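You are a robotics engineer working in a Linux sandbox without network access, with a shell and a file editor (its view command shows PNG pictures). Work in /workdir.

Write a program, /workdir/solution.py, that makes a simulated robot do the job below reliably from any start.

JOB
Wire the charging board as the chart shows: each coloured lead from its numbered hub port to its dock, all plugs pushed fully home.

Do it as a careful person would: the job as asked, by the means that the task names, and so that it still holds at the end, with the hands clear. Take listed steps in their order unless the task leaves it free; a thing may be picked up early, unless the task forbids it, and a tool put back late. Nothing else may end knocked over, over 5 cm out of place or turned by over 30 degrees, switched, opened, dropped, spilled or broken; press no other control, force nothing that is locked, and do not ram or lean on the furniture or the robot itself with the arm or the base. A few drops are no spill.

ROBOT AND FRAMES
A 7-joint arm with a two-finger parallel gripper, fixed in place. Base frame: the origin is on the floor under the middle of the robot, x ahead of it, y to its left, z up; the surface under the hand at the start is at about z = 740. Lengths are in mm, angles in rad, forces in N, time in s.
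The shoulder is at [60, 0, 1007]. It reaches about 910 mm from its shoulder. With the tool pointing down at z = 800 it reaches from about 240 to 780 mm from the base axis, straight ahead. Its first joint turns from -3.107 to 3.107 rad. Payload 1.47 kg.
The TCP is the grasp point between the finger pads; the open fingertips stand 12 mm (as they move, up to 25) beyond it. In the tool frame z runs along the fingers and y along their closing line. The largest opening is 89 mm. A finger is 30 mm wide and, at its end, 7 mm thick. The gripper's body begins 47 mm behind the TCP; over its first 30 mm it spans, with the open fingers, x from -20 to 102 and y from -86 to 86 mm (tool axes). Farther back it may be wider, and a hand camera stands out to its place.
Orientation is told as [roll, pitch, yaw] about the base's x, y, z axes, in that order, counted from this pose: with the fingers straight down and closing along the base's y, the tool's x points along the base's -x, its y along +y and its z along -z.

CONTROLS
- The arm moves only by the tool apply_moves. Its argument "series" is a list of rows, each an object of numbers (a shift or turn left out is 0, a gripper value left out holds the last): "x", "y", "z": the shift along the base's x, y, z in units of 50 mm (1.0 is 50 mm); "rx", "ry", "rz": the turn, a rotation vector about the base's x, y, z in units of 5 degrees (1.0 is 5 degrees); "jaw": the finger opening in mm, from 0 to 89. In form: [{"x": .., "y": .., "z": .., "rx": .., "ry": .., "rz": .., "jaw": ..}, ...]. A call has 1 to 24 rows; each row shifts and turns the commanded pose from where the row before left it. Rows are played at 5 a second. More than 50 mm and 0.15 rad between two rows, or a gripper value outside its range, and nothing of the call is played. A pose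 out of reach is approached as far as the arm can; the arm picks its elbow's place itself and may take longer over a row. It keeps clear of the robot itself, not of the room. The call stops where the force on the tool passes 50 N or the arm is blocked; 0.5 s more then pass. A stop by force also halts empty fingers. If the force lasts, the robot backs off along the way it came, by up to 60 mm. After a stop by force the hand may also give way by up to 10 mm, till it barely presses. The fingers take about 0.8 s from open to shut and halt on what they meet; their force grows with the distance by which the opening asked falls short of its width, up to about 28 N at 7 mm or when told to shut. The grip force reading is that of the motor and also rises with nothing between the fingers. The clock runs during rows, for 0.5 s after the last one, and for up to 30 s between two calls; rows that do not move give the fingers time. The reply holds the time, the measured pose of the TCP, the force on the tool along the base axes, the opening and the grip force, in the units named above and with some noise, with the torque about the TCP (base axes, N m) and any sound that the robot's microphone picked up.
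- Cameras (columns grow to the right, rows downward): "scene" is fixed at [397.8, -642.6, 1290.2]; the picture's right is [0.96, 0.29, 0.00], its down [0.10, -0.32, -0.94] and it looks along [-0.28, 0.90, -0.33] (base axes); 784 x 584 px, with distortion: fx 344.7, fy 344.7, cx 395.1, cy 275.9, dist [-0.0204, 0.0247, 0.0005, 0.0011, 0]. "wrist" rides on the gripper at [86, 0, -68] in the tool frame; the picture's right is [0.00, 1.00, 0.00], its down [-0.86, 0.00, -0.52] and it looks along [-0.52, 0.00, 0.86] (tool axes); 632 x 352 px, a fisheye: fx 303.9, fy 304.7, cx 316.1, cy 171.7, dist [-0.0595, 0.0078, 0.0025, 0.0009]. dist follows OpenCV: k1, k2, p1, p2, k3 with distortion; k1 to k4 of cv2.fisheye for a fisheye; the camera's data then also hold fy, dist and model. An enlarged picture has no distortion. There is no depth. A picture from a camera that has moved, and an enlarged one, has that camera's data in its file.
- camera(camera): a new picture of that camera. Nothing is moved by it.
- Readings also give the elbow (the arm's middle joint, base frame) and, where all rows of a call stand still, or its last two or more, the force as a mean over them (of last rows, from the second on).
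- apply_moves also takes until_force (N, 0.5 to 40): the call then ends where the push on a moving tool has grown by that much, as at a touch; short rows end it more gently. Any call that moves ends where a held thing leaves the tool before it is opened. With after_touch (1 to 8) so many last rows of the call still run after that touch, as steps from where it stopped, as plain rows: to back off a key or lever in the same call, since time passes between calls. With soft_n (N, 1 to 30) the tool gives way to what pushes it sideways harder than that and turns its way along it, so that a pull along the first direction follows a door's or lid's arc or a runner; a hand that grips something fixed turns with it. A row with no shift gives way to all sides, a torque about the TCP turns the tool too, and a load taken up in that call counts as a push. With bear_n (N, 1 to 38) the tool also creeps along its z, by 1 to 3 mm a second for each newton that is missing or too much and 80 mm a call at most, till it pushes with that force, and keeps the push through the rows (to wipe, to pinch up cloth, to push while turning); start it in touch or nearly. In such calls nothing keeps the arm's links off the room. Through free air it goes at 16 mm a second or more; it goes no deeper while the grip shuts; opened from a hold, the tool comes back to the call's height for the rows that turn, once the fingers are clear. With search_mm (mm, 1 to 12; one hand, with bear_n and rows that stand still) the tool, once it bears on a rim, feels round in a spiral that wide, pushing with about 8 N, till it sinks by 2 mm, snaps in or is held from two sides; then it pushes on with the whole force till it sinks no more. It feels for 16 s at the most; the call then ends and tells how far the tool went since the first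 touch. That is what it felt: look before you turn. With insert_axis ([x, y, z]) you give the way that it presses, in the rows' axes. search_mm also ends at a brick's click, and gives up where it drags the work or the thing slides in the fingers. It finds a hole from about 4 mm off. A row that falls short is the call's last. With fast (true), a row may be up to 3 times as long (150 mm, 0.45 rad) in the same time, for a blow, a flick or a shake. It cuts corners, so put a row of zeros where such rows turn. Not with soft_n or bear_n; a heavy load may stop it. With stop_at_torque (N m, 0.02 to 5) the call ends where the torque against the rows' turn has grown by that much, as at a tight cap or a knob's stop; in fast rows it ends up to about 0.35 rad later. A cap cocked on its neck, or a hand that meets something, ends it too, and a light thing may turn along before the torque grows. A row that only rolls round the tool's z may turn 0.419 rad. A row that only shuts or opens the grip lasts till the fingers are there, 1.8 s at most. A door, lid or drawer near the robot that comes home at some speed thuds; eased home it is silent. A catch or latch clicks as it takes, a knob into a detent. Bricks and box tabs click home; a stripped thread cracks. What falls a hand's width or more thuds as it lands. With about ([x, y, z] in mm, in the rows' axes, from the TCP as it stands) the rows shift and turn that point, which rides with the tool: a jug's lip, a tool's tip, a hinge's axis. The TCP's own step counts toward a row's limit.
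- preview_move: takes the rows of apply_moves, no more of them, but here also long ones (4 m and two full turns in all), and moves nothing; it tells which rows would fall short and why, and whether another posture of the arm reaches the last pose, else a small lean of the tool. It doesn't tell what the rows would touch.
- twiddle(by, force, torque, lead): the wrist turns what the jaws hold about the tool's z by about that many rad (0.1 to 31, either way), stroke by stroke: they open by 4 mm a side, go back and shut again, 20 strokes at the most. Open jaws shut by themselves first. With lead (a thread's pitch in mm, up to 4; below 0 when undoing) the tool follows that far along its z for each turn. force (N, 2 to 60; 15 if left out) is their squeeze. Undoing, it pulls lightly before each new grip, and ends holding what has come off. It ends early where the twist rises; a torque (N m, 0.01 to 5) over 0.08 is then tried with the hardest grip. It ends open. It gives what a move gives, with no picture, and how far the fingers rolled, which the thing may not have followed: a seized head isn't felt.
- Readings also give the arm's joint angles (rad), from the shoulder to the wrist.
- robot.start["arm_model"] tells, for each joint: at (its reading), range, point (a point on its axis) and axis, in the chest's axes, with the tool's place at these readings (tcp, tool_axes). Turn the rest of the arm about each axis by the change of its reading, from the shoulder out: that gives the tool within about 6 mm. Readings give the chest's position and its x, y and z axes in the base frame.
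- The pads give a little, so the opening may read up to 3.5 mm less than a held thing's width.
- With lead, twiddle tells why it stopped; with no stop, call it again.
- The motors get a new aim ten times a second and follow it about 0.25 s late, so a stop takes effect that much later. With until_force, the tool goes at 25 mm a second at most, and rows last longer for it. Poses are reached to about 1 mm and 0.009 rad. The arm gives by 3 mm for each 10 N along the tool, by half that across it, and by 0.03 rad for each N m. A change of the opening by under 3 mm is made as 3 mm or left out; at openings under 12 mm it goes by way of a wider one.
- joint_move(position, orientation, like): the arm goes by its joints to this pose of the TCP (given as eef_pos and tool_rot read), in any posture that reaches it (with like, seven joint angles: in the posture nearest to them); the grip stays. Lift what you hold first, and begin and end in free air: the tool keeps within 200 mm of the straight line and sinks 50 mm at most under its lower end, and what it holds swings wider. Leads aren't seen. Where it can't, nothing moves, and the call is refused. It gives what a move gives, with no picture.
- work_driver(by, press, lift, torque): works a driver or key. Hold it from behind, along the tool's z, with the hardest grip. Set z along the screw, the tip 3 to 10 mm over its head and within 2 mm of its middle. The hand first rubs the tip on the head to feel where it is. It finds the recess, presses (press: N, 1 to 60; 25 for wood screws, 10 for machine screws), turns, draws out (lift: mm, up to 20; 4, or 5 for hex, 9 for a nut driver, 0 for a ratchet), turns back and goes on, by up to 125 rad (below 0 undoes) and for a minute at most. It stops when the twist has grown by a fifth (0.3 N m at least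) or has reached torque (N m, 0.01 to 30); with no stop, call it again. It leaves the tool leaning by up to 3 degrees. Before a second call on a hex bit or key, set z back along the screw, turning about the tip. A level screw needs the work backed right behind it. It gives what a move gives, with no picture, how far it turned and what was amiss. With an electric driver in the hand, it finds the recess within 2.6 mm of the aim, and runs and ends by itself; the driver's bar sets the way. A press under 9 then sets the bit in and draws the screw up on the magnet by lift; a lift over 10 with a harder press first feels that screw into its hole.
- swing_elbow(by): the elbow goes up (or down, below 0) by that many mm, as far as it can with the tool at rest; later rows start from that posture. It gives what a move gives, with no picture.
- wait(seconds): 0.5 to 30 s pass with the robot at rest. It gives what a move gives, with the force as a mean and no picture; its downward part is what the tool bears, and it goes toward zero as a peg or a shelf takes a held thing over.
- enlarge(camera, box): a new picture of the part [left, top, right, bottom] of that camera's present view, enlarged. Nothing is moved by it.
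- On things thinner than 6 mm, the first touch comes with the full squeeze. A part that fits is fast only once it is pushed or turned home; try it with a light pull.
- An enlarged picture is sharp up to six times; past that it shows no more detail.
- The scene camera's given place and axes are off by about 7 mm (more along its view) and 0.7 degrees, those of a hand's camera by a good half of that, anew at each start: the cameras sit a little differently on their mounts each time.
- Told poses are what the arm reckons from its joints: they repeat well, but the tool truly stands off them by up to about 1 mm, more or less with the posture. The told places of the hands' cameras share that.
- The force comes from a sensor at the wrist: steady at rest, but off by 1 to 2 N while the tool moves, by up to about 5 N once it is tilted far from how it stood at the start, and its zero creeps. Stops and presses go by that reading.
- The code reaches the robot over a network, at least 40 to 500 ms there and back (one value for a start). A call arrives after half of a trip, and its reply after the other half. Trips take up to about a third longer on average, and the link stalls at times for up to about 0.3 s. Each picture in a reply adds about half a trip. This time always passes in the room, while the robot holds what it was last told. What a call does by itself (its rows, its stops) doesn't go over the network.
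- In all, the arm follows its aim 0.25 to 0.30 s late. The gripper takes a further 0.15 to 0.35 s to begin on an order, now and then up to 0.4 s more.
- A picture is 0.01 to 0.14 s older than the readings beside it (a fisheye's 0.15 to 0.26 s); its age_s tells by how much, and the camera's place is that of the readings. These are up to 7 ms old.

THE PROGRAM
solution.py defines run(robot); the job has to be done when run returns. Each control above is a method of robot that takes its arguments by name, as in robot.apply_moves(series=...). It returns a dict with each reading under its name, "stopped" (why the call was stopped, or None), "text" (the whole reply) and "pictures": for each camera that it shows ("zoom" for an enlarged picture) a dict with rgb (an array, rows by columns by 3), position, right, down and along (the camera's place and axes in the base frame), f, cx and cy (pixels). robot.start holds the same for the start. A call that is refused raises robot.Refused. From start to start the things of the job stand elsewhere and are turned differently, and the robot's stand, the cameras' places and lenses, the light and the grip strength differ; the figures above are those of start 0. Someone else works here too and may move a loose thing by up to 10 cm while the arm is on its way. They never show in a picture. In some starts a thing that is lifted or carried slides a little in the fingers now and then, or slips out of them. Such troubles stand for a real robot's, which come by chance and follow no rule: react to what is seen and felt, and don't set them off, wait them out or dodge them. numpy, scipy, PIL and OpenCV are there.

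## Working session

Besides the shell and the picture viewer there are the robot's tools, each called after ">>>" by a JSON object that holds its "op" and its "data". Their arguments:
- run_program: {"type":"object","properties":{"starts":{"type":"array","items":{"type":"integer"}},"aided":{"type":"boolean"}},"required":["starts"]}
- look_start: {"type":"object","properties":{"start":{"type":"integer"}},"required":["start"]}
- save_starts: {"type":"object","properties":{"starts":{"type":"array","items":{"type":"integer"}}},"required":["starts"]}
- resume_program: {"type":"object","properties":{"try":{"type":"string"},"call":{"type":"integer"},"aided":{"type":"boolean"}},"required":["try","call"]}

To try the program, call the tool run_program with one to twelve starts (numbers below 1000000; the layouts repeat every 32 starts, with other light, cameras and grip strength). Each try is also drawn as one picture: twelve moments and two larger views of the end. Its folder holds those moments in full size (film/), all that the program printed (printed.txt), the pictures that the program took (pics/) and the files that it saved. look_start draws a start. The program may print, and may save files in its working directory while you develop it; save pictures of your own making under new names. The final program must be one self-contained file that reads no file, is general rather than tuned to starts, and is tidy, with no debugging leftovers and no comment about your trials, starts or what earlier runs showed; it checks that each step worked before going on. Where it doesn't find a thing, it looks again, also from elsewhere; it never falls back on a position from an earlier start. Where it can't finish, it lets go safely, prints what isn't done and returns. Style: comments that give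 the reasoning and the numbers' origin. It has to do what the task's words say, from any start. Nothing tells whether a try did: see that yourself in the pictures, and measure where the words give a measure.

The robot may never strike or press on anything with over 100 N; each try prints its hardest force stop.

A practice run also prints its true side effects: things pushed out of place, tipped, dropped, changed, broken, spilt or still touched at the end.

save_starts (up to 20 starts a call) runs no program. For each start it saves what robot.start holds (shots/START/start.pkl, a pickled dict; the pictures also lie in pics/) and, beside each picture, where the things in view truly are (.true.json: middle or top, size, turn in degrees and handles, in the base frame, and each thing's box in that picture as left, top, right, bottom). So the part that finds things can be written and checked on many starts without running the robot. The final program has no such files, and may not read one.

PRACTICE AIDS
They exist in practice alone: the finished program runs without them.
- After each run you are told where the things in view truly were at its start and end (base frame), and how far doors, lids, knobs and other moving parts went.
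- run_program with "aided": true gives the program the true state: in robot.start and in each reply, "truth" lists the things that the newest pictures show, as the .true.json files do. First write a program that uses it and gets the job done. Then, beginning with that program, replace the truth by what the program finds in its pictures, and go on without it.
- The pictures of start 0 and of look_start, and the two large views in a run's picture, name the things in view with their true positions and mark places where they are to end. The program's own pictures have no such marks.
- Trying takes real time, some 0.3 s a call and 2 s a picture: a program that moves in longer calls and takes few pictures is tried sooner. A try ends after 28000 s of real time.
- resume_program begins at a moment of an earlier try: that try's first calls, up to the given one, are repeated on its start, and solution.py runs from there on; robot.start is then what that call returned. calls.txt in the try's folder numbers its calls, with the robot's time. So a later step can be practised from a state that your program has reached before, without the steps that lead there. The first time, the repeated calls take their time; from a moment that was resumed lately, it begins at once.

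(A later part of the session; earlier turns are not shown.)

```bash
cd /workdir; cat dev/src/70_job.py
```

```text
# ---------------------------------------------------------------------------------------------------- the job


TILT = 0.14  # the hand leans back so far on a level plug, which keeps its body off the things on the docks
HOIST_TILT = 0.7  # leaning back so far, it reaches high enough for a lead to hang free
HANG = 490.0  # the other plug then hangs so far below the TCP (and 40 behind it)
TOUCH = 2.5  # just over the force reading's error on a moving tool
SNAG = 4.0  # under the 5 N that may draw a seated plug
FIRM = 38.0  # over the 35 N that the stiffest plug takes, and under the arm's own stop at 50 N


class Job:
    """The rounds of looking, choosing and acting."""

    ROUNDS = 60  # eight are needed where nothing is in the way
    PATIENCE = 26  # steps and troubles with one lead before it is given up

    def __init__(self, hand, board, wiring):
        self.hand, self.board = hand, board
        self.leads = [Lead(*row) for row in wiring]
        self.ends = [end for lead in self.leads for end in lead.ends]
        self.dice = np.random.default_rng(0)
        self.failed = []  # where grasps have come to nothing since the last plug went home
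        self.seen = None  # the newest survey
        self.end = self.grasp = None  # what the fingers are at
        self.on_top = None  # the lead that was last laid on top of the others

    def work(self):
        """Go on till a survey shows all plugs home, or nothing more is to be tried. The hand ends clear."""
        aside = np.zeros(3)
        for _ in range(self.ROUNDS):
            lead = self.grasp = None
            try:
                self.survey(aside)
                lead = self.choose()
                dev_survey(self, self.seen, [lead.colour] if lead else []) #DEV
                if lead is None:
                    return
                lead.steps += 1
                self.advance(lead)
                aside = np.zeros(3)
            except Trouble as trouble:
                print(trouble)
                log('TROUBLE', trouble) #DEV
                if lead is not None:
                    lead.troubles += 1
                if self.grasp is not None:
                    self.failed.append(self.grasp.point)
                self.let_go()
                aside = self.dice.uniform(-1, 1, 3) * [40, 20, 20]  # look again from elsewhere
        self.back_off()

    # Looking.

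    def survey(self, aside):
        """Map the leads; a plug that has snapped in is doubted only after a second look."""
        for _ in range(2):
            self.seen = Planner(self.look_over(aside), self.board, self.ends, self.failed, self.dice)
            doubted = [end for end in self.ends if end.home and not self.seen.shows_home(end)]
            if not doubted:
                return
            log('doubted', *doubted) #DEV
        for end in doubted:
            print(f"the {end} is no longer seen to be home")
            end.home = False

    def look_over(self, aside):
        """The views for a survey. The hand heads toward the robot, so that its fingers hide nothing of the table."""
        hand, board = self.hand, self.board
        n, z, tilt = -180, TABLE + 340, -0.31  # the camera then takes in all from the sockets to the table's edge
        self.back_off()
        u = board.local(hand.pos)[0]
        hand.move(board.point(np.clip(u, min(Survey.STATIONS), max(Survey.STATIONS)), n, z), settle=0)
        views = {}
        for station in sorted(Survey.STATIONS, reverse=bool(u > 0)):
            lookout = board.point(*(aside + [station, n, z]))
            yaw = hand.unwound(lookout, board.yaw + np.pi)
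            if not views:
                hand.swing(lookout, yaw, tilt)
            # Four rows at rest outlast the arm's lag and the picture's age.
            if not hand.move(lookout, yaw, tilt, jaw=WIDE_OPEN, settle=4):
                raise Trouble("the arm does not get to its lookout")
            views[station] = hand.zoom(board.point(station, -150, TABLE), 230)
        return [views[station] for station in Survey.STATIONS]

    def examine(self, end):
        """Hover over a plug and find anew from close by which end it is and how it lies: it may have been moved."""
        log('connect', end) #DEV
        rough = self.seen.plugs[end]
        self.hover(end, grasp_of(rough), TILT)
        view = self.hand.zoom(rough.middle, 40)
        dump('h', view, self.board) #DEV
        fits = {one: lying(one.colour, one.kind, rough.front, rough.yaw, view) for one in self.loose(end.lead)}
        self.end = max(fits, key=lambda one: merit(fits[one]))
        plug = fits[self.end]
        log('  hover', plug.kind.name, f'{plug.support:.2f}', self.board.local(plug.middle), plug.middle - rough.middle, np.degrees([plug.rise, plug.roll])) #DEV
        if plug.support < 0.55:
            raise Trouble(f"the {end} is not where it was seen")
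        return self.end, plug

    # Choosing.

    def loose(self, lead):
        return [end for end in lead.ends if end not in self.seen.seated]

    def pins(self, lead, other):
        """Whether a wholly loose lead lies across another that has yet to be moved."""
        return len(self.loose(lead)) == 2 and bool(self.loose(other)) and self.seen.lies_on(lead, other)

    def hooked(self, lead):
        """The loose leads that pass both over and under this one."""
        return [other for other in self.leads if self.pins(lead, other) and self.pins(other, lead)]

    def hindrance(self, first, later):
        """How much speaks against wiring one lead before another."""
        left, right = sorted(end.u for end in first.ends)
        plugs = [self.board.local(self.seen.plugs[end].middle) for end in later.ends if end in self.seen.plugs]
        # A wired lead hangs in a loop before its two sockets, and the plugs that lie there get under it.
        covered = sum((n + 270) / 100 * np.clip(1 - max(left - u, u - right) / 100, 0.05, 1) for u, n, _ in plugs)
        return (covered + 5 * (later is self.on_top) + 10 * (2 - len(self.loose(later)))  # finish what is begun
                + 30 * self.pins(later, first)  # take from the top
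                + 5 * len(self.hooked(later))  # unhook while there is room
                + 100 * (first.steps // 10))  # let a stubborn lead wait

    def choose(self):
        """The lead to go on with, or None: the first of the order in which the leads hinder each other least."""
        left = [lead for lead in self.leads
                if lead.steps + lead.troubles < self.PATIENCE and not all(end.home for end in lead.ends)]
        if not left:
            return None
        costs = {pair: self.hindrance(*pair) for pair in permutations(left, 2)}
        return min(permutations(left), key=lambda order: sum(map(costs.get, combinations(order, 2))))[0]

    def advance(self, lead):
        """Take the next step with a lead."""
        unsure = [end for end in lead.ends if end in self.seen.seated and not end.home]
        hooked, loose = self.hooked(lead), self.loose(lead)
        if unsure:
            self.press_again(unsure[0])
        elif hooked:
            self.unhook(lead, hooked[0])
        else:
            if lead.troubles % 4 > 1:  # after two troubles the other end gets its turn
                loose.reverse()
            self.plug_in(loose, hoisting=len(loose) == 2 and self.on_top is not lead)

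    def unhook(self, lead, other):
        """Two leads lie hooked into each other, so that lifting either would lift both.

        Lay an end aside that is on top; failing that, plug it in, which holds its lead while the other is drawn off.
        """
        seen = self.seen

        def shortfall(end):
            path = seen.free_part(end)[1]
            return distance(path[-1], self.board.socket(end.u)) - 4 * len(path)

        ends = [end for one, two in ((lead, other), (other, lead)) for end in one.ends
                if end in seen.plugs and seen.cuts(seen.free_part(end)[0], two.colour)]
        plan = seen.plan_peel(ends) if lead.peels + other.peels < 3 else None
        if plan is not None:
            log('peel', plan[0], plan[3]) #DEV
            lead.peels += 1
            self.pull(*plan)
        else:
            log('anchor', *ends) #DEV
            self.plug_in([min(ends, key=shortfall)] if ends else lead.ends, hoisting=False)

    def plug_in(self, ends, hoisting):
        """Plug in one of these ends of a lead, or first bring one to lie so that it can be taken."""
        free = list(filter(self.seen.can_grip, ends))
        if not free:
            self.pull(*self.seen.plan_pull(ends))
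            return
        end, plug = self.examine(min(free, key=lambda one: self.seen.plugs[one].on_side))
        # The hand follows a plug's pitch, beyond what may be the fit's error, as far as its wrist stays off the
        # things on the docks: they begin 39 behind the faces and are up to 290 high, and the body is 55 deep.
        pitch = plug.rise - np.clip(plug.rise, -0.06, 0.02)
        self.close_on(grasp_of(plug), np.clip(TILT + pitch, (self.board.local(plug.middle)[1] + 25) / 290, 0.25))
        if 9 < self.hand.width < 21 and not self.holds_flat(plug):  # between a plug's height and its diagonal
            self.tip_over(end, plug)
            return
        held = self.gripped(plug)
        self.guarded(self.hand.pos + 40 * UP, tilt=TILT)
        if hoisting:
            self.hoist(end)
        else:
            self.carry(end)
        self.connect(end, held)

    # Taking hold and letting go.

    def back_off(self):
        """Straight up from among the leads, then away from the things on the board."""
        hand = self.hand
        u, n, z = self.board.local(hand.pos)
        if z < TABLE + 95:  # the fingertips are then above the boxes
            hand.move(at_height(hand.pos, TABLE + 95), step=12, settle=0)
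        if n > -130:
            hand.move(self.board.point(u, -140, max(z, TABLE + 130)), settle=0)

    def upright(self):
        """Get out of an awkward posture, if there is room for it."""
        hand = self.hand
        _, n, z = self.board.local(hand.pos)
        if (z > TABLE + 150 and n < -110) or z > TABLE + 330:
            hand.swing(hand.pos, hand.yaw, hand.tilt)

    def hover(self, end, grasp, tilt, height=70):
        """Turn the hand high up and away from the board, then bring it over a grasp."""
        hand = self.hand
        self.end, self.grasp = end, grasp
        above = grasp.tcp(tilt) + height * UP
        yaw = hand.unwound(above, grasp.yaw)
        u, n, _ = self.board.local(above)
        high = self.board.point(np.clip(u, -350, 350), min(n, -170), TABLE + 260)
        hand.swing(high, yaw + bearing(high) - bearing(above), tilt)
        if not hand.move(above, yaw, tilt, jaw=grasp.opening, step=25, settle=2):
            raise Trouble("the arm does not get over the lead")

    def close_on(self, grasp, tilt):
        """Feel for the table and shut the fingers a millimetre above it."""
        hand = self.hand
        low = grasp.tcp(tilt)
        if hand.pos[2] > low[2] + 50:
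            hand.move(low + 50 * UP, hand.nearest(grasp.yaw), tilt, jaw=grasp.opening, settle=0)
        if hand.move(low + 6 * UP, hand.nearest(grasp.yaw), tilt, step=5, until_force=TOUCH):
            hand.move(low - 4 * UP, hand.nearest(grasp.yaw), tilt, step=1.5, until_force=TOUCH)
        height = hand.pos[2] - low[2]
        log('  touch', f'{height:.1f}', (hand.pos - low) @ hand.axes, f'{tilt:.2f}') #DEV
        if height > 2.2:  # over half a cable's thickness
            raise Trouble(f"the fingers met something {height:.0f} mm above the table")
        hand.shift(UP, settle=1)
        hand.set_jaw(0, 5)
        log('  grip', hand.width, hand.reply['finger_force']) #DEV
        if not self.holding():
            raise Trouble("the fingers shut on nothing")

    def holding(self):
        """Whether anything is in the shut fingers; a cable reads less than its thickness, as the pads give."""
        return self.hand.shut and self.hand.width >= 1.5

    def holds_flat(self, plug):
        return abs(self.hand.width - plug.kind.width) <= 0.8

    def gripped(self, plug):
        """The pose in the hand of a plug that has just been gripped: the pads have centred and squared it."""
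        hand = self.hand
        if not self.holds_flat(plug):
            raise Trouble(f"the grip on the {plug.colour} plug reads {hand.width} mm")
        held = plug.seen_from(hand.pos, hand.axes)
        return Plug(plug.colour, plug.kind, held.front * [1, 0, 1], attitude(0, held.rise))

    def guarded(self, pos, yaw=None, tilt=None, **options):
        """Move with a lead in hand. A tug may pass, so go on after it; two within 40 mm are a snag."""
        hand = self.hand
        width, stopped_at = hand.width, None
        while True:
            arrived = hand.move(pos, yaw, tilt, step=20, until_force=SNAG, **options)
            if hand.width < width / 2 or not self.holding():
                raise Trouble("the lead slipped out of the fingers")
            if arrived:
                return
            log('  stop', self.board.local(hand.pos), hand.force, hand.width, (hand.reply["stopped"] or "")[:70]) #DEV
            if stopped_at is not None and distance(hand.pos, stopped_at) < 40:
                raise Trouble("the move with the lead is held up")
            stopped_at = hand.pos
            if not hand.reply["stopped"]:
                self.upright()

    def seek_room(self):
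        """Bring what the fingers hold over a free place; from high up on a slant, so that the lead is drawn out."""
        hand, board = self.hand, self.board
        u, n, z = board.local(hand.pos)
        self.upright()
        hand.move(board.point(u, min(n, -110), max(z, TABLE + 90)), step=10, until_force=1.5 * SNAG)
        place = self.seen.free_place(self.end, board.point(u - np.sign(u) * max(z - TABLE - 250, 0), n, z))
        hand.move(place + 90 * UP, hand.limited(place, hand.yaw), TILT, step=20, until_force=1.5 * SNAG)

    def set_down(self):
        """Lower the fingertips to 2 mm above the table, or to what lies there, and open them a little."""
        hand = self.hand
        hand.move(at_height(hand.pos, TABLE + FINGERTIP + 2 + 15 * abs(hand.tilt)), step=5, until_force=TOUCH)
        hand.set_jaw(hand.width + 9)

    def let_go(self):
        """Lay down what the fingers hold, and get clear."""
        hand = self.hand
        if self.holding():
            if hand.pos[2] > TABLE + FINGERTIP + 12:
                with suppress(Trouble):  # with no free place to be had, it is laid down where it is
                    self.seek_room()
            self.set_down()
        elif hand.shut:
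            hand.set_jaw(14)
        self.back_off()

    # Moving leads.

    def pull(self, end, grasp, place, turn):
        """Pinch a lead, lift it over its neighbours and put it down at place."""
        hand = self.hand
        log('pull', self.board.local(grasp.point), f'{np.degrees(wrap(grasp.yaw - self.board.yaw)):.0f} {grasp.opening:.0f}', self.board.local(place)) #DEV
        self.hover(end, grasp, 0.0)
        view = hand.zoom(grasp.point, 40)
        dump('h', view, self.board) #DEV
        jaws = grasp.area(span(-12, 12, 1), span(-0.5, 0.5, 0.04) * grasp.opening) + 3 * UP
        between = view.sample(jaws, view.colours, cv2.INTER_NEAREST)
        own = between == COLOURS[end.colour]
        log('  between', own.any(axis=0).mean(), np.mean((between > 0) & ~own)) #DEV
        if own.any(axis=0).mean() < 0.3 or np.mean((between > 0) & ~own) > 0.05:
            raise Trouble(f"the {end.colour} lead is not where it was seen")
        self.close_on(grasp, 0.0)
        if hand.width > USB_A.width + 3:
            raise Trouble("the fingers hold more than one plug")
        self.guarded(hand.pos + (25 + distance(place, grasp.point) / 15) * UP)
        self.guarded(at_height(place, hand.pos[2]), hand.limited(place, hand.yaw + turn))
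        self.set_down()

    def tip_over(self, end, plug):
        """Roll a plug that does not lie flat by 45 degrees, past its balance, and let it go just above the table.

        It is rolled the way it leans. If its cable rolls it back, the other way is tried, and then a place on
        the far side of the lead's other socket, where the cable is twisted otherwise.
        """
        hand, board, tried = self.hand, self.board, end.lead.tipped
        lean = plug.roll % np.pi - np.pi / 2
        roll = 0.8 if lean > 0.14 else -0.8
        if len(tried) % 2 and not 0.35 < abs(lean) < 1.2:
            roll = -tried[-1]
        near = hand.pos
        if tried and len(tried) % 2 == 0:
            across = np.sign(end.other.u - board.local(near)[0])
            near = board.point(end.other.u + across * self.dice.uniform(80, 250), -190, TABLE)
        tried.append(roll)
        tips = self.seen.free_place(end, near) + 18 * UP  # the lower finger needs that height to open
        lift = 30 + distance(tips, hand.pos) / 3

        def awkwardness(option):
            """The rolled hand's wrist, 350 from the fingertips, is to stay off the board and within reach."""
            wrist = tips + 350 * attitude(option, 0, roll)[:, 2]
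            return max(board.local(wrist)[1] + 90, radius(wrist) - 680, 0) + 10 * abs(option - hand.yaw)

        yaw = min(bearing(tips) - np.pi + span(-2.1, 2.1, 0.1), key=awkwardness)
        log('  tip over', roll, board.local(tips), f'{yaw - hand.yaw:.1f}') #DEV
        self.guarded(hand.pos + 30 * UP)
        self.guarded((hand.pos + tips) / 2 + lift * UP, (hand.yaw + yaw) / 2, 0.0)
        self.guarded(tips + (FINGERTIP + 15) * UP, yaw)
        self.guarded(tips + attitude(yaw, 0, roll)[:, 2] * FINGERTIP, roll=roll)
        hand.set_jaw(hand.width + 14)
        hand.move(hand.pos + 50 * hand.axes[:, 2], roll=roll, step=10)

    def socket_yaw(self, end):
        return self.hand.unwound(self.board.socket(end.u), self.board.yaw)

    def hoist(self, end):
        """Lift the lead till it hangs free, and lay it down on top of the others on the way to the socket.

        That frees it from under them, lets its twist out, and leaves its other plug where it can be taken next.
        """
        hand, board = self.hand, self.board
        side = np.sign(bearing(board.socket(end.u)) - np.pi - self.socket_yaw(end))

        def over(spot, height):
            """Place and heading for the lead to hang over a spot, with the last joint wound as for the socket."""
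            yaw = bearing(spot) - np.pi - side * hand.EASY_TURN
            return spot + 40 * heading(yaw) + height * UP, yaw

        places = self.seen.places(80, 165)
        too_far = np.maximum(radius(places) - 550, 0)  # farther out the arm does not get high enough
        start = places[np.argmin(distance(places, hand.pos) + 10 * too_far)]
        self.guarded(start + 200 * UP, hand.carried(start))
        self.guarded(start + 380 * UP)
        hand.swing(hand.pos, over(start, 0)[1], TILT)  # while the other plug still lies, the lead can't swing
        self.guarded(*over(start, 400), 0.4)
        self.guarded(*over(start, HANG + 55), HOIST_TILT)
        self.on_top = end.lead
        landing = self.seen.landing(end)
        yaw = over(landing, 0)[1]
        # Led on the way that the hand heads, the hanging plug lies down on a flat face.
        ahead = heading(yaw + np.clip(wrap(board.yaw - yaw), -0.45, 0.45))
        self.guarded(*over(landing - 30 * ahead, HANG + 55), HOIST_TILT)
        self.guarded(*over(landing - 30 * ahead, HANG), HOIST_TILT)
        self.guarded(*over(landing + 70 * ahead, HANG - 70), HOIST_TILT)
        # Sinking by as much as it travels, the hand pays the cable out without dragging that plug.
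        lane = board.point(end.u, -190, TABLE)
        height = HANG - 70 - distance(landing + 70 * ahead, lane)
        self.guarded(*over(lane, max(height, 150)), 0.3)

    def carry(self, end):
        """Take a plug over the other leads to the front of its socket.

        It rises toward its anchor, so that the cable stays slack. For a long way or a wide turn it goes higher,
        so that the cable clears the others and passes under the fingers.
        """
        hand, board = self.hand, self.board
        lane = board.point(end.u, -140, TABLE)
        wide_turn = abs(hand.carried(lane) - self.socket_yaw(end)) > 1.6
        high = wide_turn or (end.other.home and distance(lane, hand.pos) > 200)
        anchor = end.other.anchor(board)
        u, n, _ = board.local(anchor + (hand.pos - anchor) * 300 / max(self.seen.tether(end, hand.pos), 300))
        for place in (board.point(u, min(n, -140), TABLE + (200 if high else 110)), lane + (170 if high else 110) * UP):
            self.guarded(place, hand.carried(place))
        if high:
            hand.swing(hand.pos, self.socket_yaw(end), TILT)
        else:
            self.guarded(hand.pos, hand.limited(lane, self.socket_yaw(end)))

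    # Plugging in.

    def connect(self, end, gripped):
        """Bring the gripped plug before its socket and push it home; after a miss, look and aim anew."""
        hand, board = self.hand, self.board
        self.approach(end, gripped)
        held = gripped
        for across, up in ((0, 0), (0, 0), (0, 1), (0, -1), (1, 0), (-1, 0)):  # the arm is true to about 1 mm
            held, target, ray = self.sight(end, gripped, held)
            # The picture tells where the tip is across the line of sight, the touch where it is along it.
            target = target + ray * self.feel_face(held, target) + across * board.u + up * UP
            self.set_tip(held, target - 5 * board.n, step=4)
            self.set_tip(held, target - 3 * board.n)
            self.set_tip(held, target - 1.5 * board.n, settle=3)
            if self.push(end, held, target, hand.force):
                hand.set_jaw(end.kind.width + 9)  # no wider, for the next port is only 40 off
                end.home = True
                self.failed.clear()
                return
            hand.shift(-12 * board.n, 4, settle=1)
        raise Trouble(f"the {end} does not go in")

    def press_again(self, end):
        """Take hold of a plug that is in its socket, but askew or not fully home, and push it in straight.

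        It may have snapped in before, so only the next survey tells whether that has helped.
        """
        hand, plug = self.hand, self.seen.seated[end]
        log('press again', end, self.board.local(plug.front)) #DEV
        grasp, height = grasp_of(plug), SOCKET_Z - TABLE - 5  # the fingertips level with the plug's underside
        grasp.yaw = self.board.yaw
        self.hover(end, grasp, TILT, height + 40)
        if not hand.move(grasp.tcp(TILT) + height * UP, step=5, settle=3, until_force=SNAG):
            raise Trouble(f"the fingers do not get round the {end}")
        zero = hand.force
        hand.set_jaw(0, 5)
        held = self.gripped(plug)
        socket = self.board.socket(end.u)
        hand.shift(-self.offset(held, socket)[0] * self.board.u, 3, settle=1)
        self.push(end, held, socket, zero)
        hand.set_jaw(end.kind.width + 9)
        end.home = True

    def approach(self, end, held):
        """Come down before the socket from above the cables that hang there."""
        socket, inward = self.board.socket(end.u), self.board.n
        self.guarded(self.place_for(held, socket - 60 * inward + 40 * UP), self.socket_yaw(end), tilt_for(held))
        self.guarded(self.place_for(held, socket - 25 * inward + 25 * UP))
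        self.guarded(self.place_for(held, socket - 16 * inward))

    def place_for(self, held, tip):
        """The TCP's place that puts the held plug's tip there, square to the board."""
        return tip - attitude(self.board.yaw, tilt_for(held)) @ held.tip

    def set_tip(self, held, tip, **options):
        self.hand.move(self.place_for(held, tip), self.hand.nearest(self.board.yaw), tilt_for(held), **options)

    def offset(self, held, target):
        """The tip's place from target, along the board's axes."""
        tip = held.placed(self.hand.pos, self.hand.axes).tip
        return self.board.local(tip) - self.board.local(target)

    def sight(self, end, gripped, held):
        """How the plug sits in the hand, where its socket is, and the line of sight for each mm into the face.

        Plug and socket are taken from one picture and from close together, so that the camera's errors cancel.
        The tip is held a little low, to leave the socket in view.
        """
        hand, board = self.hand, self.board
        socket = board.socket(end.u)
        for lower in (1, 3, 5, 2):
            short = 10 * board.n + lower * UP
            self.set_tip(held, socket - short, step=5, settle=3, until_force=SNAG)
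            view = hand.zoom(socket - 25 * board.n, 30)
            dump('s', view, board) #DEV
            plug = in_fingers(gripped.placed(hand.pos, hand.axes), view)
            before = held #DEV
            held = plug.seen_from(hand.pos, hand.axes)
            seen = find_socket(view, board, end.u, 4)
            log('  sight', f'{plug.support:.2f}', held.tip, held.tip - before.tip, f'{np.degrees(plug.rise):.1f}', None if seen is None else board.local(seen) - [end.u, 0, SOCKET_Z], hand.width, np.round(hand.reply['joint angles'], 1)) #DEV
            if has_slid(held):
                raise Trouble(f"the {end} is not seen to sit right in the fingers")
            if seen is not None and distance(plug.tip + short, seen) < 3:
                return held, seen, (seen - view.centre) / ((seen - view.centre) @ board.n)
        raise Trouble(f"the socket for the {end} is not to be seen")

    def feel_face(self, held, target):
        """How much farther than reckoned the tip goes till it touches the plain face, 8 mm above the socket."""
        hand, board = self.hand, self.board
        self.set_tip(held, target + 8 * UP - 6 * board.n, step=4)
        self.set_tip(held, target + 8 * UP - 4 * board.n, settle=3)
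        zero = hand.force #DEV
        hand.shift(11 * board.n, 22, until_force=TOUCH)
        hand.shift(1.5 * board.n, settle=2)  # the hand gives way after a stop; this brings it back in touch
        deeper = self.offset(held, target)[1]
        log('  face', self.offset(held, target), f'{(hand.force - zero) @ board.n:.1f}') #DEV
        hand.shift(-6 * board.n, 2)
        if deeper > 6:
            raise Trouble("the tip did not meet the face where it should")
        return deeper

    def push(self, end, held, target, zero):
        """Push in short steps, giving way to side forces, then take all force off; True if the plug snapped in.

        The snap comes 1.5 mm short of the bottom, so the push goes on till a firm step takes the plug no deeper.
        The arm gives by up to 0.3 mm for each newton, so that much shift undoes a force.
        """
        hand, board = self.hand, self.board
        axes = np.array([board.u, board.n, UP])
        hand.heard, depth = "", -np.inf
        trace = [self.offset(held, target)] #DEV
        for _ in range(24):
            side, push, lift = axes @ (hand.force - zero) * [1, -1, 1]
            before, depth = depth, self.offset(held, target)[1]
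            trace.append(f"{depth:.1f}/{push:.0f}" + '*' * ('snap' in hand.heard)) #DEV
            bottomed = "snap" in hand.heard and push > 15 and depth < before + 0.4
            on_rim = push > 14 and depth < 1.0
            sliding = depth > end.kind.tip + 3
            if bottomed or on_rim or sliding or push > FIRM:
                break
            loaded = push > 2  # under a push the hand also sags, which a slight rise makes up for
            hand.shift(np.array([0.3 * side, 2.2 if loaded else 1.2, 0.3 * lift + 0.4 * loaded]) @ axes, settle=1)
        for _ in range(4):  # a strained arm would spring against the board as the fingers open
            side, back, lift = axes @ (hand.force - zero)
            if max(abs(side), abs(back), abs(lift)) < 2:
                break
            hand.shift(np.array([0.3 * side, 0.45 * back + 0.17 * lift, 0.3 * lift + 0.17 * back]) @ axes, 2, settle=1)
        log('  push', *trace, 'end', self.offset(held, target), axes @ (hand.force - zero)) #DEV
        return "snap" in hand.heard


def tilt_for(held):
    """The hand's tilt that levels the held plug, as far as its body stays off the docks, its camera off the cables."""
    return np.clip(-held.rise, 0.05, 0.3)


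def has_slid(held):
    """Whether a plug is hardly seen, can't be levelled, or sticks out too little or too far to be pushed home."""
    return held.support < 0.6 or abs(held.rise + tilt_for(held)) > 0.08 or not 17 < held.front[0] < 32


def run(robot):
    hand, job = Hand(robot), None
    try:
        board = locate_board(hand)
        log('mount', hand.mount[:3], hand.mount[3:] * 100, board.origin, np.degrees(board.yaw)) #DEV
        job = Job(hand, board, read_chart(hand, board))
        job.work()
    except Trouble as trouble:
        print(trouble)
    if job is None:
        print("Not done: no lead is wired.")
    elif all(end.home for end in job.ends):
        print("Done: all plugs are home.")
    else:
        print("Not done:", ", ".join(str(end) for end in job.ends if not end.home))
```

```bash
cd /workdir; cat runs/034_start1029/printed.txt; ls runs/034_start1029; ls runs/034_start1029/pics | grep zoom.png | tr '\n' ' '; cat dev/hooks.py; cat dev/build.sh dev/final.sh; cat dev/sv.py
```

```text
the move with the lead is held up
the red plug for the lash curler is no longer seen to be home
the red plug for the lash curler is not seen to sit right in the fingers
the move with the lead is held up
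the red plug for the lash curler is no longer seen to be home
Done: all plugs are home.
calls.txt
film
film.png
pics
printed.txt
solution.py
008_zoom.png 010_zoom.png 013_zoom.png 015_zoom.png 018_zoom.png 020_zoom.png 026_zoom.png 031_zoom.png 032_zoom.png 038_zoom.png 040_zoom.png 043_zoom.png 047_zoom.png 066_zoom.png 1015_zoom.png 1017_zoom.png 1019_zoom.png 103_zoom.png 105_zoom.png 107_zoom.png 111_zoom.png 136_zoom.png 170_zoom.png 172_zoom.png 174_zoom.png 178_zoom.png 193_zoom.png 195_zoom.png 197_zoom.png 201_zoom.png 218_zoom.png 220_zoom.png 222_zoom.png 226_zoom.png 243_zoom.png 245_zoom.png 247_zoom.png 251_zoom.png 268_zoom.png 270_zoom.png 272_zoom.png 276_zoom.png 291_zoom.png 325_zoom.png 328_zoom.png 330_zoom.png 333_zoom.png 348_zoom.png 378_zoom.png 380_zoom.png 382_zoom.png 385_zoom.png 409_zoom.png 438_zoom.png 440_zoom.png 442_zoom.png 445_zoom.png 460_zoom.png 479_zoom.png 507_zoom.png 509_zoom.png 511_zoom.png 514_zoom.png 529_zoom.png 531_zoom.png 533_zoom.png 536_zoom.png 558_zoom.png 585_zoom.png 587_zoom.png 589_zoom.png 592_zoom.png 610_zoom.png 612_zoom.png 614_zoom.png 618_zoom.png 620_zoom.png 622_zoom.png 625_zoom.png 640_zoom.png 642_zoom.png 644_zoom.png 647_zoom.png 662_zoom.png 672_zoom.png 674_zoom.png 676_zoom.png 679_zoom.png 694_zoom.png 696_zoom.png 723_zoom.png 725_zoom.png 727_zoom.png 730_zoom.png 745_zoom.png 747_zoom.png 749_zoom.png 752_zoom.png 769_zoom.png 771_zoom.png 773_zoom.png 777_zoom.png 779_zoom.png 782_zoom.png 785_zoom.png 799_zoom.png 801_zoom.png 803_zoom.png 806_zoom.png 821_zoom.png 823_zoom.png 825_zoom.png 828_zoom.png 842_zoom.png 844_zoom.png 846_zoom.png 849_zoom.png 864_zoom.png 891_zoom.png 893_zoom.png 895_zoom.png 898_zoom.png 915_zoom.png 917_zoom.png 919_zoom.png 922_zoom.png 939_zoom.png 941_zoom.png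 943_zoom.png 946_zoom.png 962_zoom.png 964_zoom.png 967_zoom.png 970_zoom.png 984_zoom.png 

import pickle, time
np.set_printoptions(precision=1,suppress=True,linewidth=250)
LOG=open('log.txt','w'); ROUND=[0]; SEEN={}
def log(*a): print(*a,file=LOG,flush=True)
def pack(v): return dict(pictures={'x':v.picture},centre=v.centre,axes=v.axes,tool=v.tool)
def dump(name,v,board):
    name=f'{ROUND[0]:02d}{name}'; SEEN[name]=SEEN.get(name,-1)+1
    pickle.dump(dict(pack(v),board=(*board.origin[:2],board.yaw),white=HAND[0].white,pos=HAND[0].pos,hand=HAND[0].axes),open(f'{name}{SEEN[name]}.pkl','wb'))
HAND=[None]
_init=Hand.__init__
def _i(self,robot): HAND[0]=self; _init(self,robot)
Hand.__init__=_i
def dev_survey(job,survey,todo):
    ROUND[0]+=1
    for v in survey.views: dump('v',v,job.board)
    pickle.dump([e.home for e in job.ends],open(f'{ROUND[0]:02d}home.pk','wb'))
    log(f'--- {ROUND[0]} t={job.hand.reply["clock"]:.0f} edge {survey.edge} next: {todo[0] if todo else None}; seated',*[f'{p.support:.2f}/{job.board.local(p.front)[1]:+.1f}/{np.degrees(wrap(p.yaw-job.board.yaw)):.0f}' for p in survey.seated.values()],'POP'*('pop' in job.hand.heard))
    log('   ',' '.join(f"{e.colour[0]}{'AB'[e.kind is not USB_A]}:"+('?' if e not in survey.plugs else '{:.0f},{:.0f},{:.0f}'.format(*job.board.local(survey.plugs[e].middle)[:2],np.degrees(wrap(survey.plugs[e].yaw-job.board.yaw)))+f'({survey.plugs[e].support:.2f}'+'S'*int(survey.plugs[e].on_side)+')') for e in job.ends if not e.home))

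_move=Hand.move
def _m(self,pos,yaw=None,tilt=None,**k):
    q0=np.round(self.reply['joint angles'],2).tolist(); ok=_move(self,pos,yaw,tilt,**k)
    if not ok and not ('until_force' in k and 'force' in (self.reply['stopped'] or '')):
        log('  SHORT',self.pos-pos,None if yaw is None else round(self.yaw-yaw,2),q0,np.round(self.reply['joint angles'],2).tolist(),self.reply['elbow'][2],self.reply['stopped'])
    return ok
Hand.move=_m
_run=run
def run(robot):
    global locate_board, read_chart
    if RESUME:
        d=pickle.load(open(RESUME[0]+f'/{RESUME[1]:02d}v0.pkl','rb')); homes=pickle.load(open(RESUME[0]+f'/{RESUME[1]:02d}home.pk','rb'))
        st=pickle.load(open(f'/workdir/shots/{RESUME[2]}/start.pkl','rb'))
        def _j(self,robot):
            HAND[0]=self
            class R: start=st
            _init(self,R); self.robot=robot; self.read(robot.start); self.white=d['white']
            p=d['pictures']['x']; told=np.array([p[k] for k in('right','down','along')])
            self.mount=np.r_[(d['centre']-p['position'])@d['tool'],Rotation.from_matrix(d['axes'].T@told).as_rotvec()@d['tool']]
        Hand.__init__=_j; locate_board=lambda hand: Board(*d['board']); ROUND[0]=RESUME[1]-1
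        read_chart=lambda h,b:[(1,"blue", "face brush"),(2,"orange", "toothbrush"),(3,"green", "flosser"),(4,"red", "lash curler")]
        _w=Job.work
        def w(self):
            for e,h in zip(self.ends,homes): e.home=h
            _w(self)
        Job.work=w
    _run(robot)
_sv=Job.survey
def _s(self,aside):
    if ROUND[0]>=STOP: raise SystemExit
    log(f'@ {self.hand.reply["clock"]:.1f}'); return _sv(self,aside)
Job.survey=_s

_sw=Hand.swing
def _w2(self,pos,yaw,tilt):
    q0=np.round(self.reply['joint angles'],1); t=self.reply['clock']; w=self.width; _sw(self,pos,yaw,tilt)
    if np.linalg.norm(self.pos-pos)>4 or self.reply['stopped'] or abs(q0[2])>1 or abs(self.reply['joint angles'][2])>.4: log('  SWING',self.pos-pos,q0,np.round(self.reply['joint angles'],1),f"{self.reply['clock']-t:.1f}",self.reply['stopped'])
Hand.swing=_w2
import os,re
_mm=re.search(r'start(\d+)',os.getcwd()); VARIANT=int(_mm.group(1))//32 if _mm else 0; log('cwd',os.getcwd(),VARIANT)
# usage: build.sh [RUNDIR ROUND [STOP]]
cd /workdir; cat dev/src/*.py dev/hooks.py > solution.py
if [ -n "$1" ]; then echo "RESUME=('/workdir/runs/$1',$2,${1##*start}); STOP=${3:-99}" >> solution.py
 t=$(grep -B1 "^--- $2 " runs/$1/log.txt | head -1 | cut -c3-); grep " $t s" runs/$1/calls.txt
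else echo "RESUME=None; STOP=${STOP:-99}" >> solution.py; fi
python3 -m py_compile solution.py
cd /workdir; cat dev/src/*.py | grep -v '#DEV' > ${1:-solution.py}; python3 -m py_compile ${1:-solution.py}; awk 'length>120{print FILENAME": "FNR": "length}' ${1:-solution.py}; wc -l ${1:-solution.py}
import sys,glob,pickle,os,re
for f in sorted(glob.glob('dev/src/[1-7]*.py')): exec(''.join(l for l in open(f) if '#DEV' not in l))
np.set_printoptions(precision=1,suppress=True,linewidth=200)
WIR=[(1,"blue", "face brush"),(2,"orange", "toothbrush"),(3,"green", "flosser"),(4,"red", "lash curler")]
def loadv(f):
    d=pickle.load(open(f,'rb')); v=View(d['pictures']['x'],white=d['white']); v.centre=d['centre']; v.axes=d['axes']; v.tool=d['tool']; v.pos=d['pos']; v.white=d['white']; v.hand=d['hand']; return v,Board(*d['board'])
def ends_of(D,k):
    ends=Job(None,None,WIR).ends
    for e,h in zip(ends,pickle.load(open(f'{D}/{k:02d}home.pk','rb'))): e.home=h
    return ends
def survey_of(D,k):
    V=[loadv(f'{D}/{k:02d}v{i}.pkl') for i in range(3)]; return Planner([v for v,_ in V],V[0][1],ends_of(D,k),[],np.random.default_rng(0))
def ortho(D,k,step=1.6):
    V=[loadv(f'{D}/{k:02d}v{i}.pkl') for i in range(3)]; b=V[0][1]; us=span(-500,500,step); ns=span(-330,30,step)[::-1]
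    G=grid(b.point(0,0,744),b.u,us,b.n,ns); near=np.argmin([abs(us-u) for u in Survey.STATIONS],0)
    im=np.choose(near[None,:,None],[v.sample(G,cv2.GaussianBlur(v.rgb,(0,0),step*.5)) for v,_ in V])[:,:,::-1].copy()
    px=lambda u,n:(int((u+500)/step),int((30-n)/step))
    blk=[t for t in open(D+'/log.txt').read().split('--- ')[1:] if t.startswith(f'{k} ')]
    if blk:
        m=re.search(r'pull \[(.*?)\] (\S+) (\S+) \[(.*?)\]',blk[0])
        if m:
            a,c=[list(map(float,m.group(i).split())) for i in(1,4)]; cv2.arrowedLine(im,px(*a[:2]),px(*c[:2]),(255,255,255),1,cv2.LINE_AA,tipLength=.1)
        m=re.search(r'landing \[(.*?)\]',blk[0])
        if m: cv2.circle(im,px(*map(float,m.group(1).split()[:2])),5,(255,255,255),1,cv2.LINE_AA)
        m=re.search(r'connect (.*)',blk[0]) or re.search(r'next: (.*?);',blk[0]); cv2.putText(im,m.group(1).replace(' plug for','')+(' TROUBLE' if 'TROUBLE' in blk[0] else ''),(80,im.shape[0]-6),0,.45,(255,255,255),1,cv2.LINE_AA)
    cv2.putText(im,f'{D.split("start")[1][-4:]}:{k}',(3,im.shape[0]-6),0,.45,(0,255,255),1,cv2.LINE_AA); return im
if __name__=='__main__':
    ims=[]; step=float(os.environ.get('STEP',1.6)); C=int(os.environ.get('C',3))
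    for a in sys.argv[1:]:
        D,_,ks=a.partition(':'); D=D if '/' in D else sorted(glob.glob(f'runs/*_start{D}'))[-1]
        allk=sorted(int(os.path.basename(f)[:2]) for f in glob.glob(D+'/*home.pk'))
        ks=allk if not ks else [k for p in ks.split(',') for k in (range(int(p.split('-')[0]),int(p.split('-')[-1])+1)) if k in allk]
        ims+=[ortho(D,k,step) for k in ks]
    while len(ims)%C: ims.append(ims[0]*0)
    cv2.imwrite('dev/v.jpg',np.vstack([np.hstack(ims[i:i+C]) for i in range(0,len(ims),C)]))
```

```bash
cd /workdir; cat dev/src/10_head.py dev/src/20_view.py; sed -n 1,140p dev/src/50_plugs.py
```

```text
"""Wire the charging board as its chart shows, with all plugs pushed fully home.

The wrist camera first finds the board and reads the chart. From then on the work goes in rounds: map the leads on
the table, choose one, and take one step with it (draw it into the clear, tip a plug flat, or plug an end in). Each
round begins with new pictures, so a lead that was moved or has slipped is simply found again, and the last round
is the check that all plugs are home.

Lengths are in mm, angles in rad, forces in N. The sizes of the board, the chart, the leads and the gripper are
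measured ones; where things stand is always taken from the pictures. The weights in scores are chosen, not
measured: they only rank ways of going on.
"""
from contextlib import suppress
from itertools import combinations, permutations, product

import cv2
import numpy as np
from scipy.optimize import least_squares
from scipy.spatial.transform import Rotation

UP = np.array([0.0, 0.0, 1.0])

# From the robot's description. The table's height is felt again at each grasp.
TABLE = 740.0
SHOULDER = np.array([60.0, 0.0, 1007.0])
TOOL_DOWN = np.diag([-1.0, 1.0, -1.0])  # the tool's axes when tool_rot reads zero
FINGERTIP = 25.2  # how far the nearly shut fingers reach beyond the TCP
WIDE_OPEN = 89

# The board is a plank with the hub and four docks in a row. All sockets lie at one height in one upright plane;
# their places are counted to the right from the hub's middle.
PLANK_TOP = TABLE + 14
SOCKET_Z = TABLE + 40
BOX_TOP = TABLE + 66
PORTS = {1: -60.0, 2: -20.0, 3: 20.0, 4: 60.0}
DOCKS = {"toothbrush": -300.0, "face brush": -170.0, "lash curler": 170.0, "flosser": 300.0}
ROUND_SOCKETS = (DOCKS["toothbrush"], DOCKS["flosser"])  # the other two docks have a USB-C slot

COLOURS = {"red": 1, "orange": 2, "green": 3, "blue": 4}  # their numbers in maps; 0 is no lead


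class Trouble(Exception):
    """A step did not work; the text says what was seen or felt."""


def heading(yaw):
    return np.array([np.cos(yaw), np.sin(yaw), 0.0])


def bearing(point):
    """The heading from the shoulder to a point."""
    return np.arctan2(point[1] - SHOULDER[1], point[0] - SHOULDER[0])


def radius(points):
    """The level distance from the shoulder."""
    return np.linalg.norm((points - SHOULDER)[..., :2], axis=-1)


def distance(points, point):
    return np.linalg.norm(points - point, axis=-1)


def wrap(angle):
    return (angle + np.pi) % (2 * np.pi) - np.pi


def attitude(yaw, rise=0.0, roll=0.0):
    """Axes (ahead, left, up) of a thing that heads along yaw with its nose raised by rise."""
    return Rotation.from_euler("ZXY", [yaw, roll, -rise]).as_matrix()


def at_height(point, z):
    return np.array([point[0], point[1], z], float)


def span(low, high, step):
    """Even steps with both ends included."""
    return np.arange(low, high + step / 2, step)


def grid(origin, first, firsts, second, seconds):
    """Points of a plane: columns step along the first direction, rows along the second."""
    return origin + firsts[None, :, None] * first + seconds[:, None, None] * second


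# ---------------------------------------------------------------------------------------------------- pictures


class View:
    """A picture with its camera's geometry, and for each pixel its lead colour and how strong that is."""

    def __init__(self, picture, tool=np.eye(3), mount=np.zeros(6), white=np.ones(3)):
        self.picture = picture
        self.rgb = picture["rgb"]
        balanced = cv2.GaussianBlur(self.rgb / white, (0, 0), 0.7)  # the slight blur takes out the grain
        self.colours, self.chroma = lead_colours(balanced), np.ptp(balanced, axis=-1)
        self.tool = tool
        self.remount(mount)

    def remount(self, mount):
        """Correct the told camera by a shift and a turn, both in tool axes."""
        told = np.array([self.picture[k] for k in ("right", "down", "along")])
        self.centre = self.picture["position"] + self.tool @ mount[:3]
        self.axes = Rotation.from_rotvec(self.tool @ mount[3:]).apply(told)

    def project(self, points):
        """The pixels of points. The scene camera serves for a rough look only, so its distortion is left out."""
        p = self.picture
        x, y, z = np.moveaxis((np.asarray(points) - self.centre) @ self.axes.T, -1, 0)
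        r = np.hypot(x, y) + 1e-9
        angle = np.minimum(np.arctan2(r, z), 1.4)  # what lies behind the camera falls outside the picture
        if p.get("model") == "fisheye":
            spread = angle * np.polyval(np.r_[p["dist"][::-1], 1], angle ** 2)
        else:
            spread = np.tan(angle)
        return np.stack([p["cx"] + p["f"] * spread * x / r,
                         p["cy"] + p.get("fy", p["f"]) * spread * y / r], -1)

    def sample(self, points, image=None, how=cv2.INTER_LINEAR):
        """The picture (or a map of its size) at a grid of points; 0 where it ends."""
        uv = self.project(points).astype(np.float32)
        return cv2.remap(self.rgb if image is None else image, uv[..., 0], uv[..., 1], how)

    def scale(self, point):
        """Millimetres per pixel at a point."""
        return distance(point, self.centre) / self.picture["f"]


def hsv(rgb):
    """Hue in degrees, saturation and value from 0 to 1."""
    return cv2.split(cv2.cvtColor(rgb.astype(np.float32) / 255, cv2.COLOR_RGB2HSV))


def white_of(rgb):
    """The camera's colour cast, taken from the grey table."""
    _, saturation, value = hsv(rgb)
    grey = np.median(rgb[(saturation < 0.25) & (value > 0.3) & (value < 0.9)], axis=0)
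    return grey / grey.mean()


def lead_colours(rgb):
    """For each pixel the number of the lead whose colour it has, or 0.

    The bands lie round the sheaths' own hues. The least saturations leave out the pastel things on the docks,
    and orange's upper hue grows with the saturation to leave out the plank, which is yellower and paler.
    """
    hue, saturation, value = hsv(rgb)
    hue = (hue + 60) % 360 - 60
    tests = {"red": (abs(hue) < 11) & (saturation > 0.38),
             "orange": (hue >= 11) & (hue < 19 + 13 * saturation) & (saturation > 0.42),
             "green": (abs(hue - 120) < 22) & (saturation > 0.28),
             "blue": (abs(hue - 219) < 14) & (saturation > 0.34)}
    return sum(COLOURS[name] * (test & (value > 0.12)) for name, test in tests.items()).astype(np.uint8)


# ---------------------------------------------------------------------------------------------------- the plugs


BODY = 28.0  # the length of a plug's body, behind its metal tip
RELIEF = 10.0  # the length of the tapering sleeve behind that
CABLE = 4.0  # the cable's thickness
CABLE_LENGTH = 420.0  # from plug to plug
GRIP = 21.0  # the pads' middle behind a plug's front: they are 30 wide, so they stay 6 short of the socket's face
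PIVOT = 17.0  # the middle of what the pads then cover of the body, about which a plug pitches between them

# How far a plug may be from a guess: along and about its own axes (ahead, left, up).
ON_TABLE = np.array([6.0, 6.0, 1.0, 0.1, 0.07, 0.3])
IN_HAND = np.array([3.0, 3.0, 2.0, 0.005, 0.15, 0.005])  # flat pads let it slide and pitch, but not turn otherwise
IN_SOCKET = np.array([3.0, 3.0, 0.3, 0.02, 0.02, 0.15])


def cone(front, front_radius, rear, rear_radius):
    angles = np.linspace(0, 2 * np.pi, 16, endpoint=False)
    return np.array([[x, r * np.cos(a), r * np.sin(a)]
                     for x, r in ((front, front_radius), (rear, rear_radius)) for a in angles])


class Kind:
    """The shape of a plug: its coloured body and sleeve, each as a convex set of points, and its tip's length."""

    def __init__(self, width, height, tip):
        self.width, self.tip = width, tip
        if width == height:
            body = cone(0, width / 2, -BODY, width / 2)
        else:  # a box with edges rounded by 1.9
            corners = np.array(list(product((-1, 1), repeat=3))) * (np.array([BODY, width, height]) / 2 - 1.9)
            rounding = np.array([d for d in product((-1, 0, 1), repeat=3) if any(d)])
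            rounding = 1.9 * rounding / np.linalg.norm(rounding, axis=1, keepdims=True)
            body = (corners[:, None] + rounding).reshape(-1, 3) - [BODY / 2, 0, 0]
        self.parts = [body, cone(-BODY, 4.2, -BODY - RELIEF, 2.7)]

    def resting(self, roll):
        """The height of its axis when it lies on the table, rolled that far."""
        return np.max(self.parts[0] @ attitude(0, 0, roll)[2])


USB_A = Kind(width=17.0, height=10.0, tip=9.0)
USB_C = Kind(width=13.0, height=10.0, tip=6.0)
BARREL = Kind(width=11.5, height=11.5, tip=10.0)
USB_A.name, USB_C.name, BARREL.name = "USB-A", "USB-C", "barrel" #DEV


class Plug:
    """A plug's pose: the middle of its body's front face and its axes (ahead, left, up).

    support is the part of its outline that a picture bears out, from 0 to 1.
    """

    def __init__(self, colour, kind, front, axes, support=0.0):
        self.colour, self.kind, self.front, self.axes, self.support = colour, kind, front, axes, support
        self.yaw = np.arctan2(axes[1, 0], axes[0, 0])
        self.rise = np.arcsin(axes[2, 0])
        self.roll = np.arctan2(axes[2, 1], axes[2, 2])
        self.on_side = abs(np.sin(self.roll)) > 0.5
        self.middle = self.along(-BODY / 2)
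        self.tip = self.along(kind.tip)

    def along(self, x):
        return self.front + x * self.axes[:, 0]

    def placed(self, pos, axes):
        """This pose, given in a frame at pos with those axes, in the outer frame."""
        return Plug(self.colour, self.kind, pos + axes @ self.front, axes @ self.axes, self.support)

    def seen_from(self, pos, axes):
        """This pose in a frame at pos with those axes."""
        return self.placed(-pos @ axes, axes.T)

    def silhouette(self, view):
        mask = np.zeros(view.colours.shape, np.uint8)
        for part in self.kind.parts:
            corners = np.clip(view.project(self.front + part @ self.axes.T), -2000, 2000)
            cv2.fillConvexPoly(mask, cv2.convexHull(np.round(corners * 8).astype(np.int32)), 1, shift=3)
        return mask

    def fitted(self, view, spread, gripped=False):
        """The pose, within about spread of this one, at which the plug's outline lies on the edges of its colour."""
        unseen = Plug(self.colour, self.kind, self.front, self.axes)
        scale = view.scale(self.middle)
        own = view.colours == COLOURS[self.colour]
        chromas = view.chroma[own & (self.silhouette(view) > 0)]
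        if len(chromas) < 20:
            return unseen
        # At half the plug's chroma a blurred edge is where it belongs, and faint reflections drop out.
        # Where another lead covers the plug, the edge is that lead's.
        edge = rim(own & (view.chroma > 0.5 * np.median(chromas))) & ~grown((view.colours > 0) & ~own, 2)

        def pose(x):
            axes = self.axes @ Rotation.from_rotvec(x[3:] * spread[3:]).as_matrix()
            return self.middle + self.axes @ (x[:3] * spread[:3]) + axes[:, 0] * BODY / 2, axes

        def outside(x, pixels):
            front, axes = pose(x)
            outlines = [view.project(front + part @ axes.T) for part in self.kind.parts]
            return scale * (0.5 + np.min([hull_distance(pixels, outline) for outline in outlines], axis=0))

        def misfit(x, pixels, soft):
            return np.r_[soft * np.arctan(outside(x, pixels) / soft) * 30 / np.sqrt(len(pixels)), x]

        def usable(x, mask):
            """The mask's pixels; of a gripped plug only those clear of its sides, which the pads hide."""
            pixels = np.argwhere(mask)[:, ::-1]
            if not gripped:
                return pixels
            front, axes = pose(x)
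            half = self.kind.width / 2 - 1.2
            between = np.array(list(product((12, -BODY - RELIEF), (-half, half), (0,))))
            return pixels[hull_distance(pixels, view.project(front + between @ axes.T)) < 0]

        x = np.zeros(6)
        for gate, soft in ((6.0, 1.5), (3.0, 0.6), (1.0, 0.15)):  # coarse to fine, so that the cable's edges drop out
            pixels = usable(x, edge)
            near = pixels[abs(outside(x, pixels)) < gate]
            if len(near) < 20:
                return unseen
            near = near[::len(near) // 300 + 1]
            x = least_squares(misfit, x, args=(near, max(soft, scale / 2)), max_nfev=12).x
        plug = Plug(self.colour, self.kind, *pose(x))
        columns, rows = usable(x, rim(plug.silhouette(view) > 0)).T
        away = cv2.distanceTransform((~edge).astype(np.uint8), cv2.DIST_L2, 3)
        plug.support = np.sum(away[rows, columns] < max(0.4 / scale, 1.2)) / max(len(rows), 1)
        return plug


def grown(mask, pixels):
    return cv2.dilate(mask.astype(np.uint8), np.ones((2 * pixels + 1,) * 2, np.uint8)) > 0


def rim(mask):
    return mask & grown(~mask, 1)


def hull_distance(pixels, points):
```

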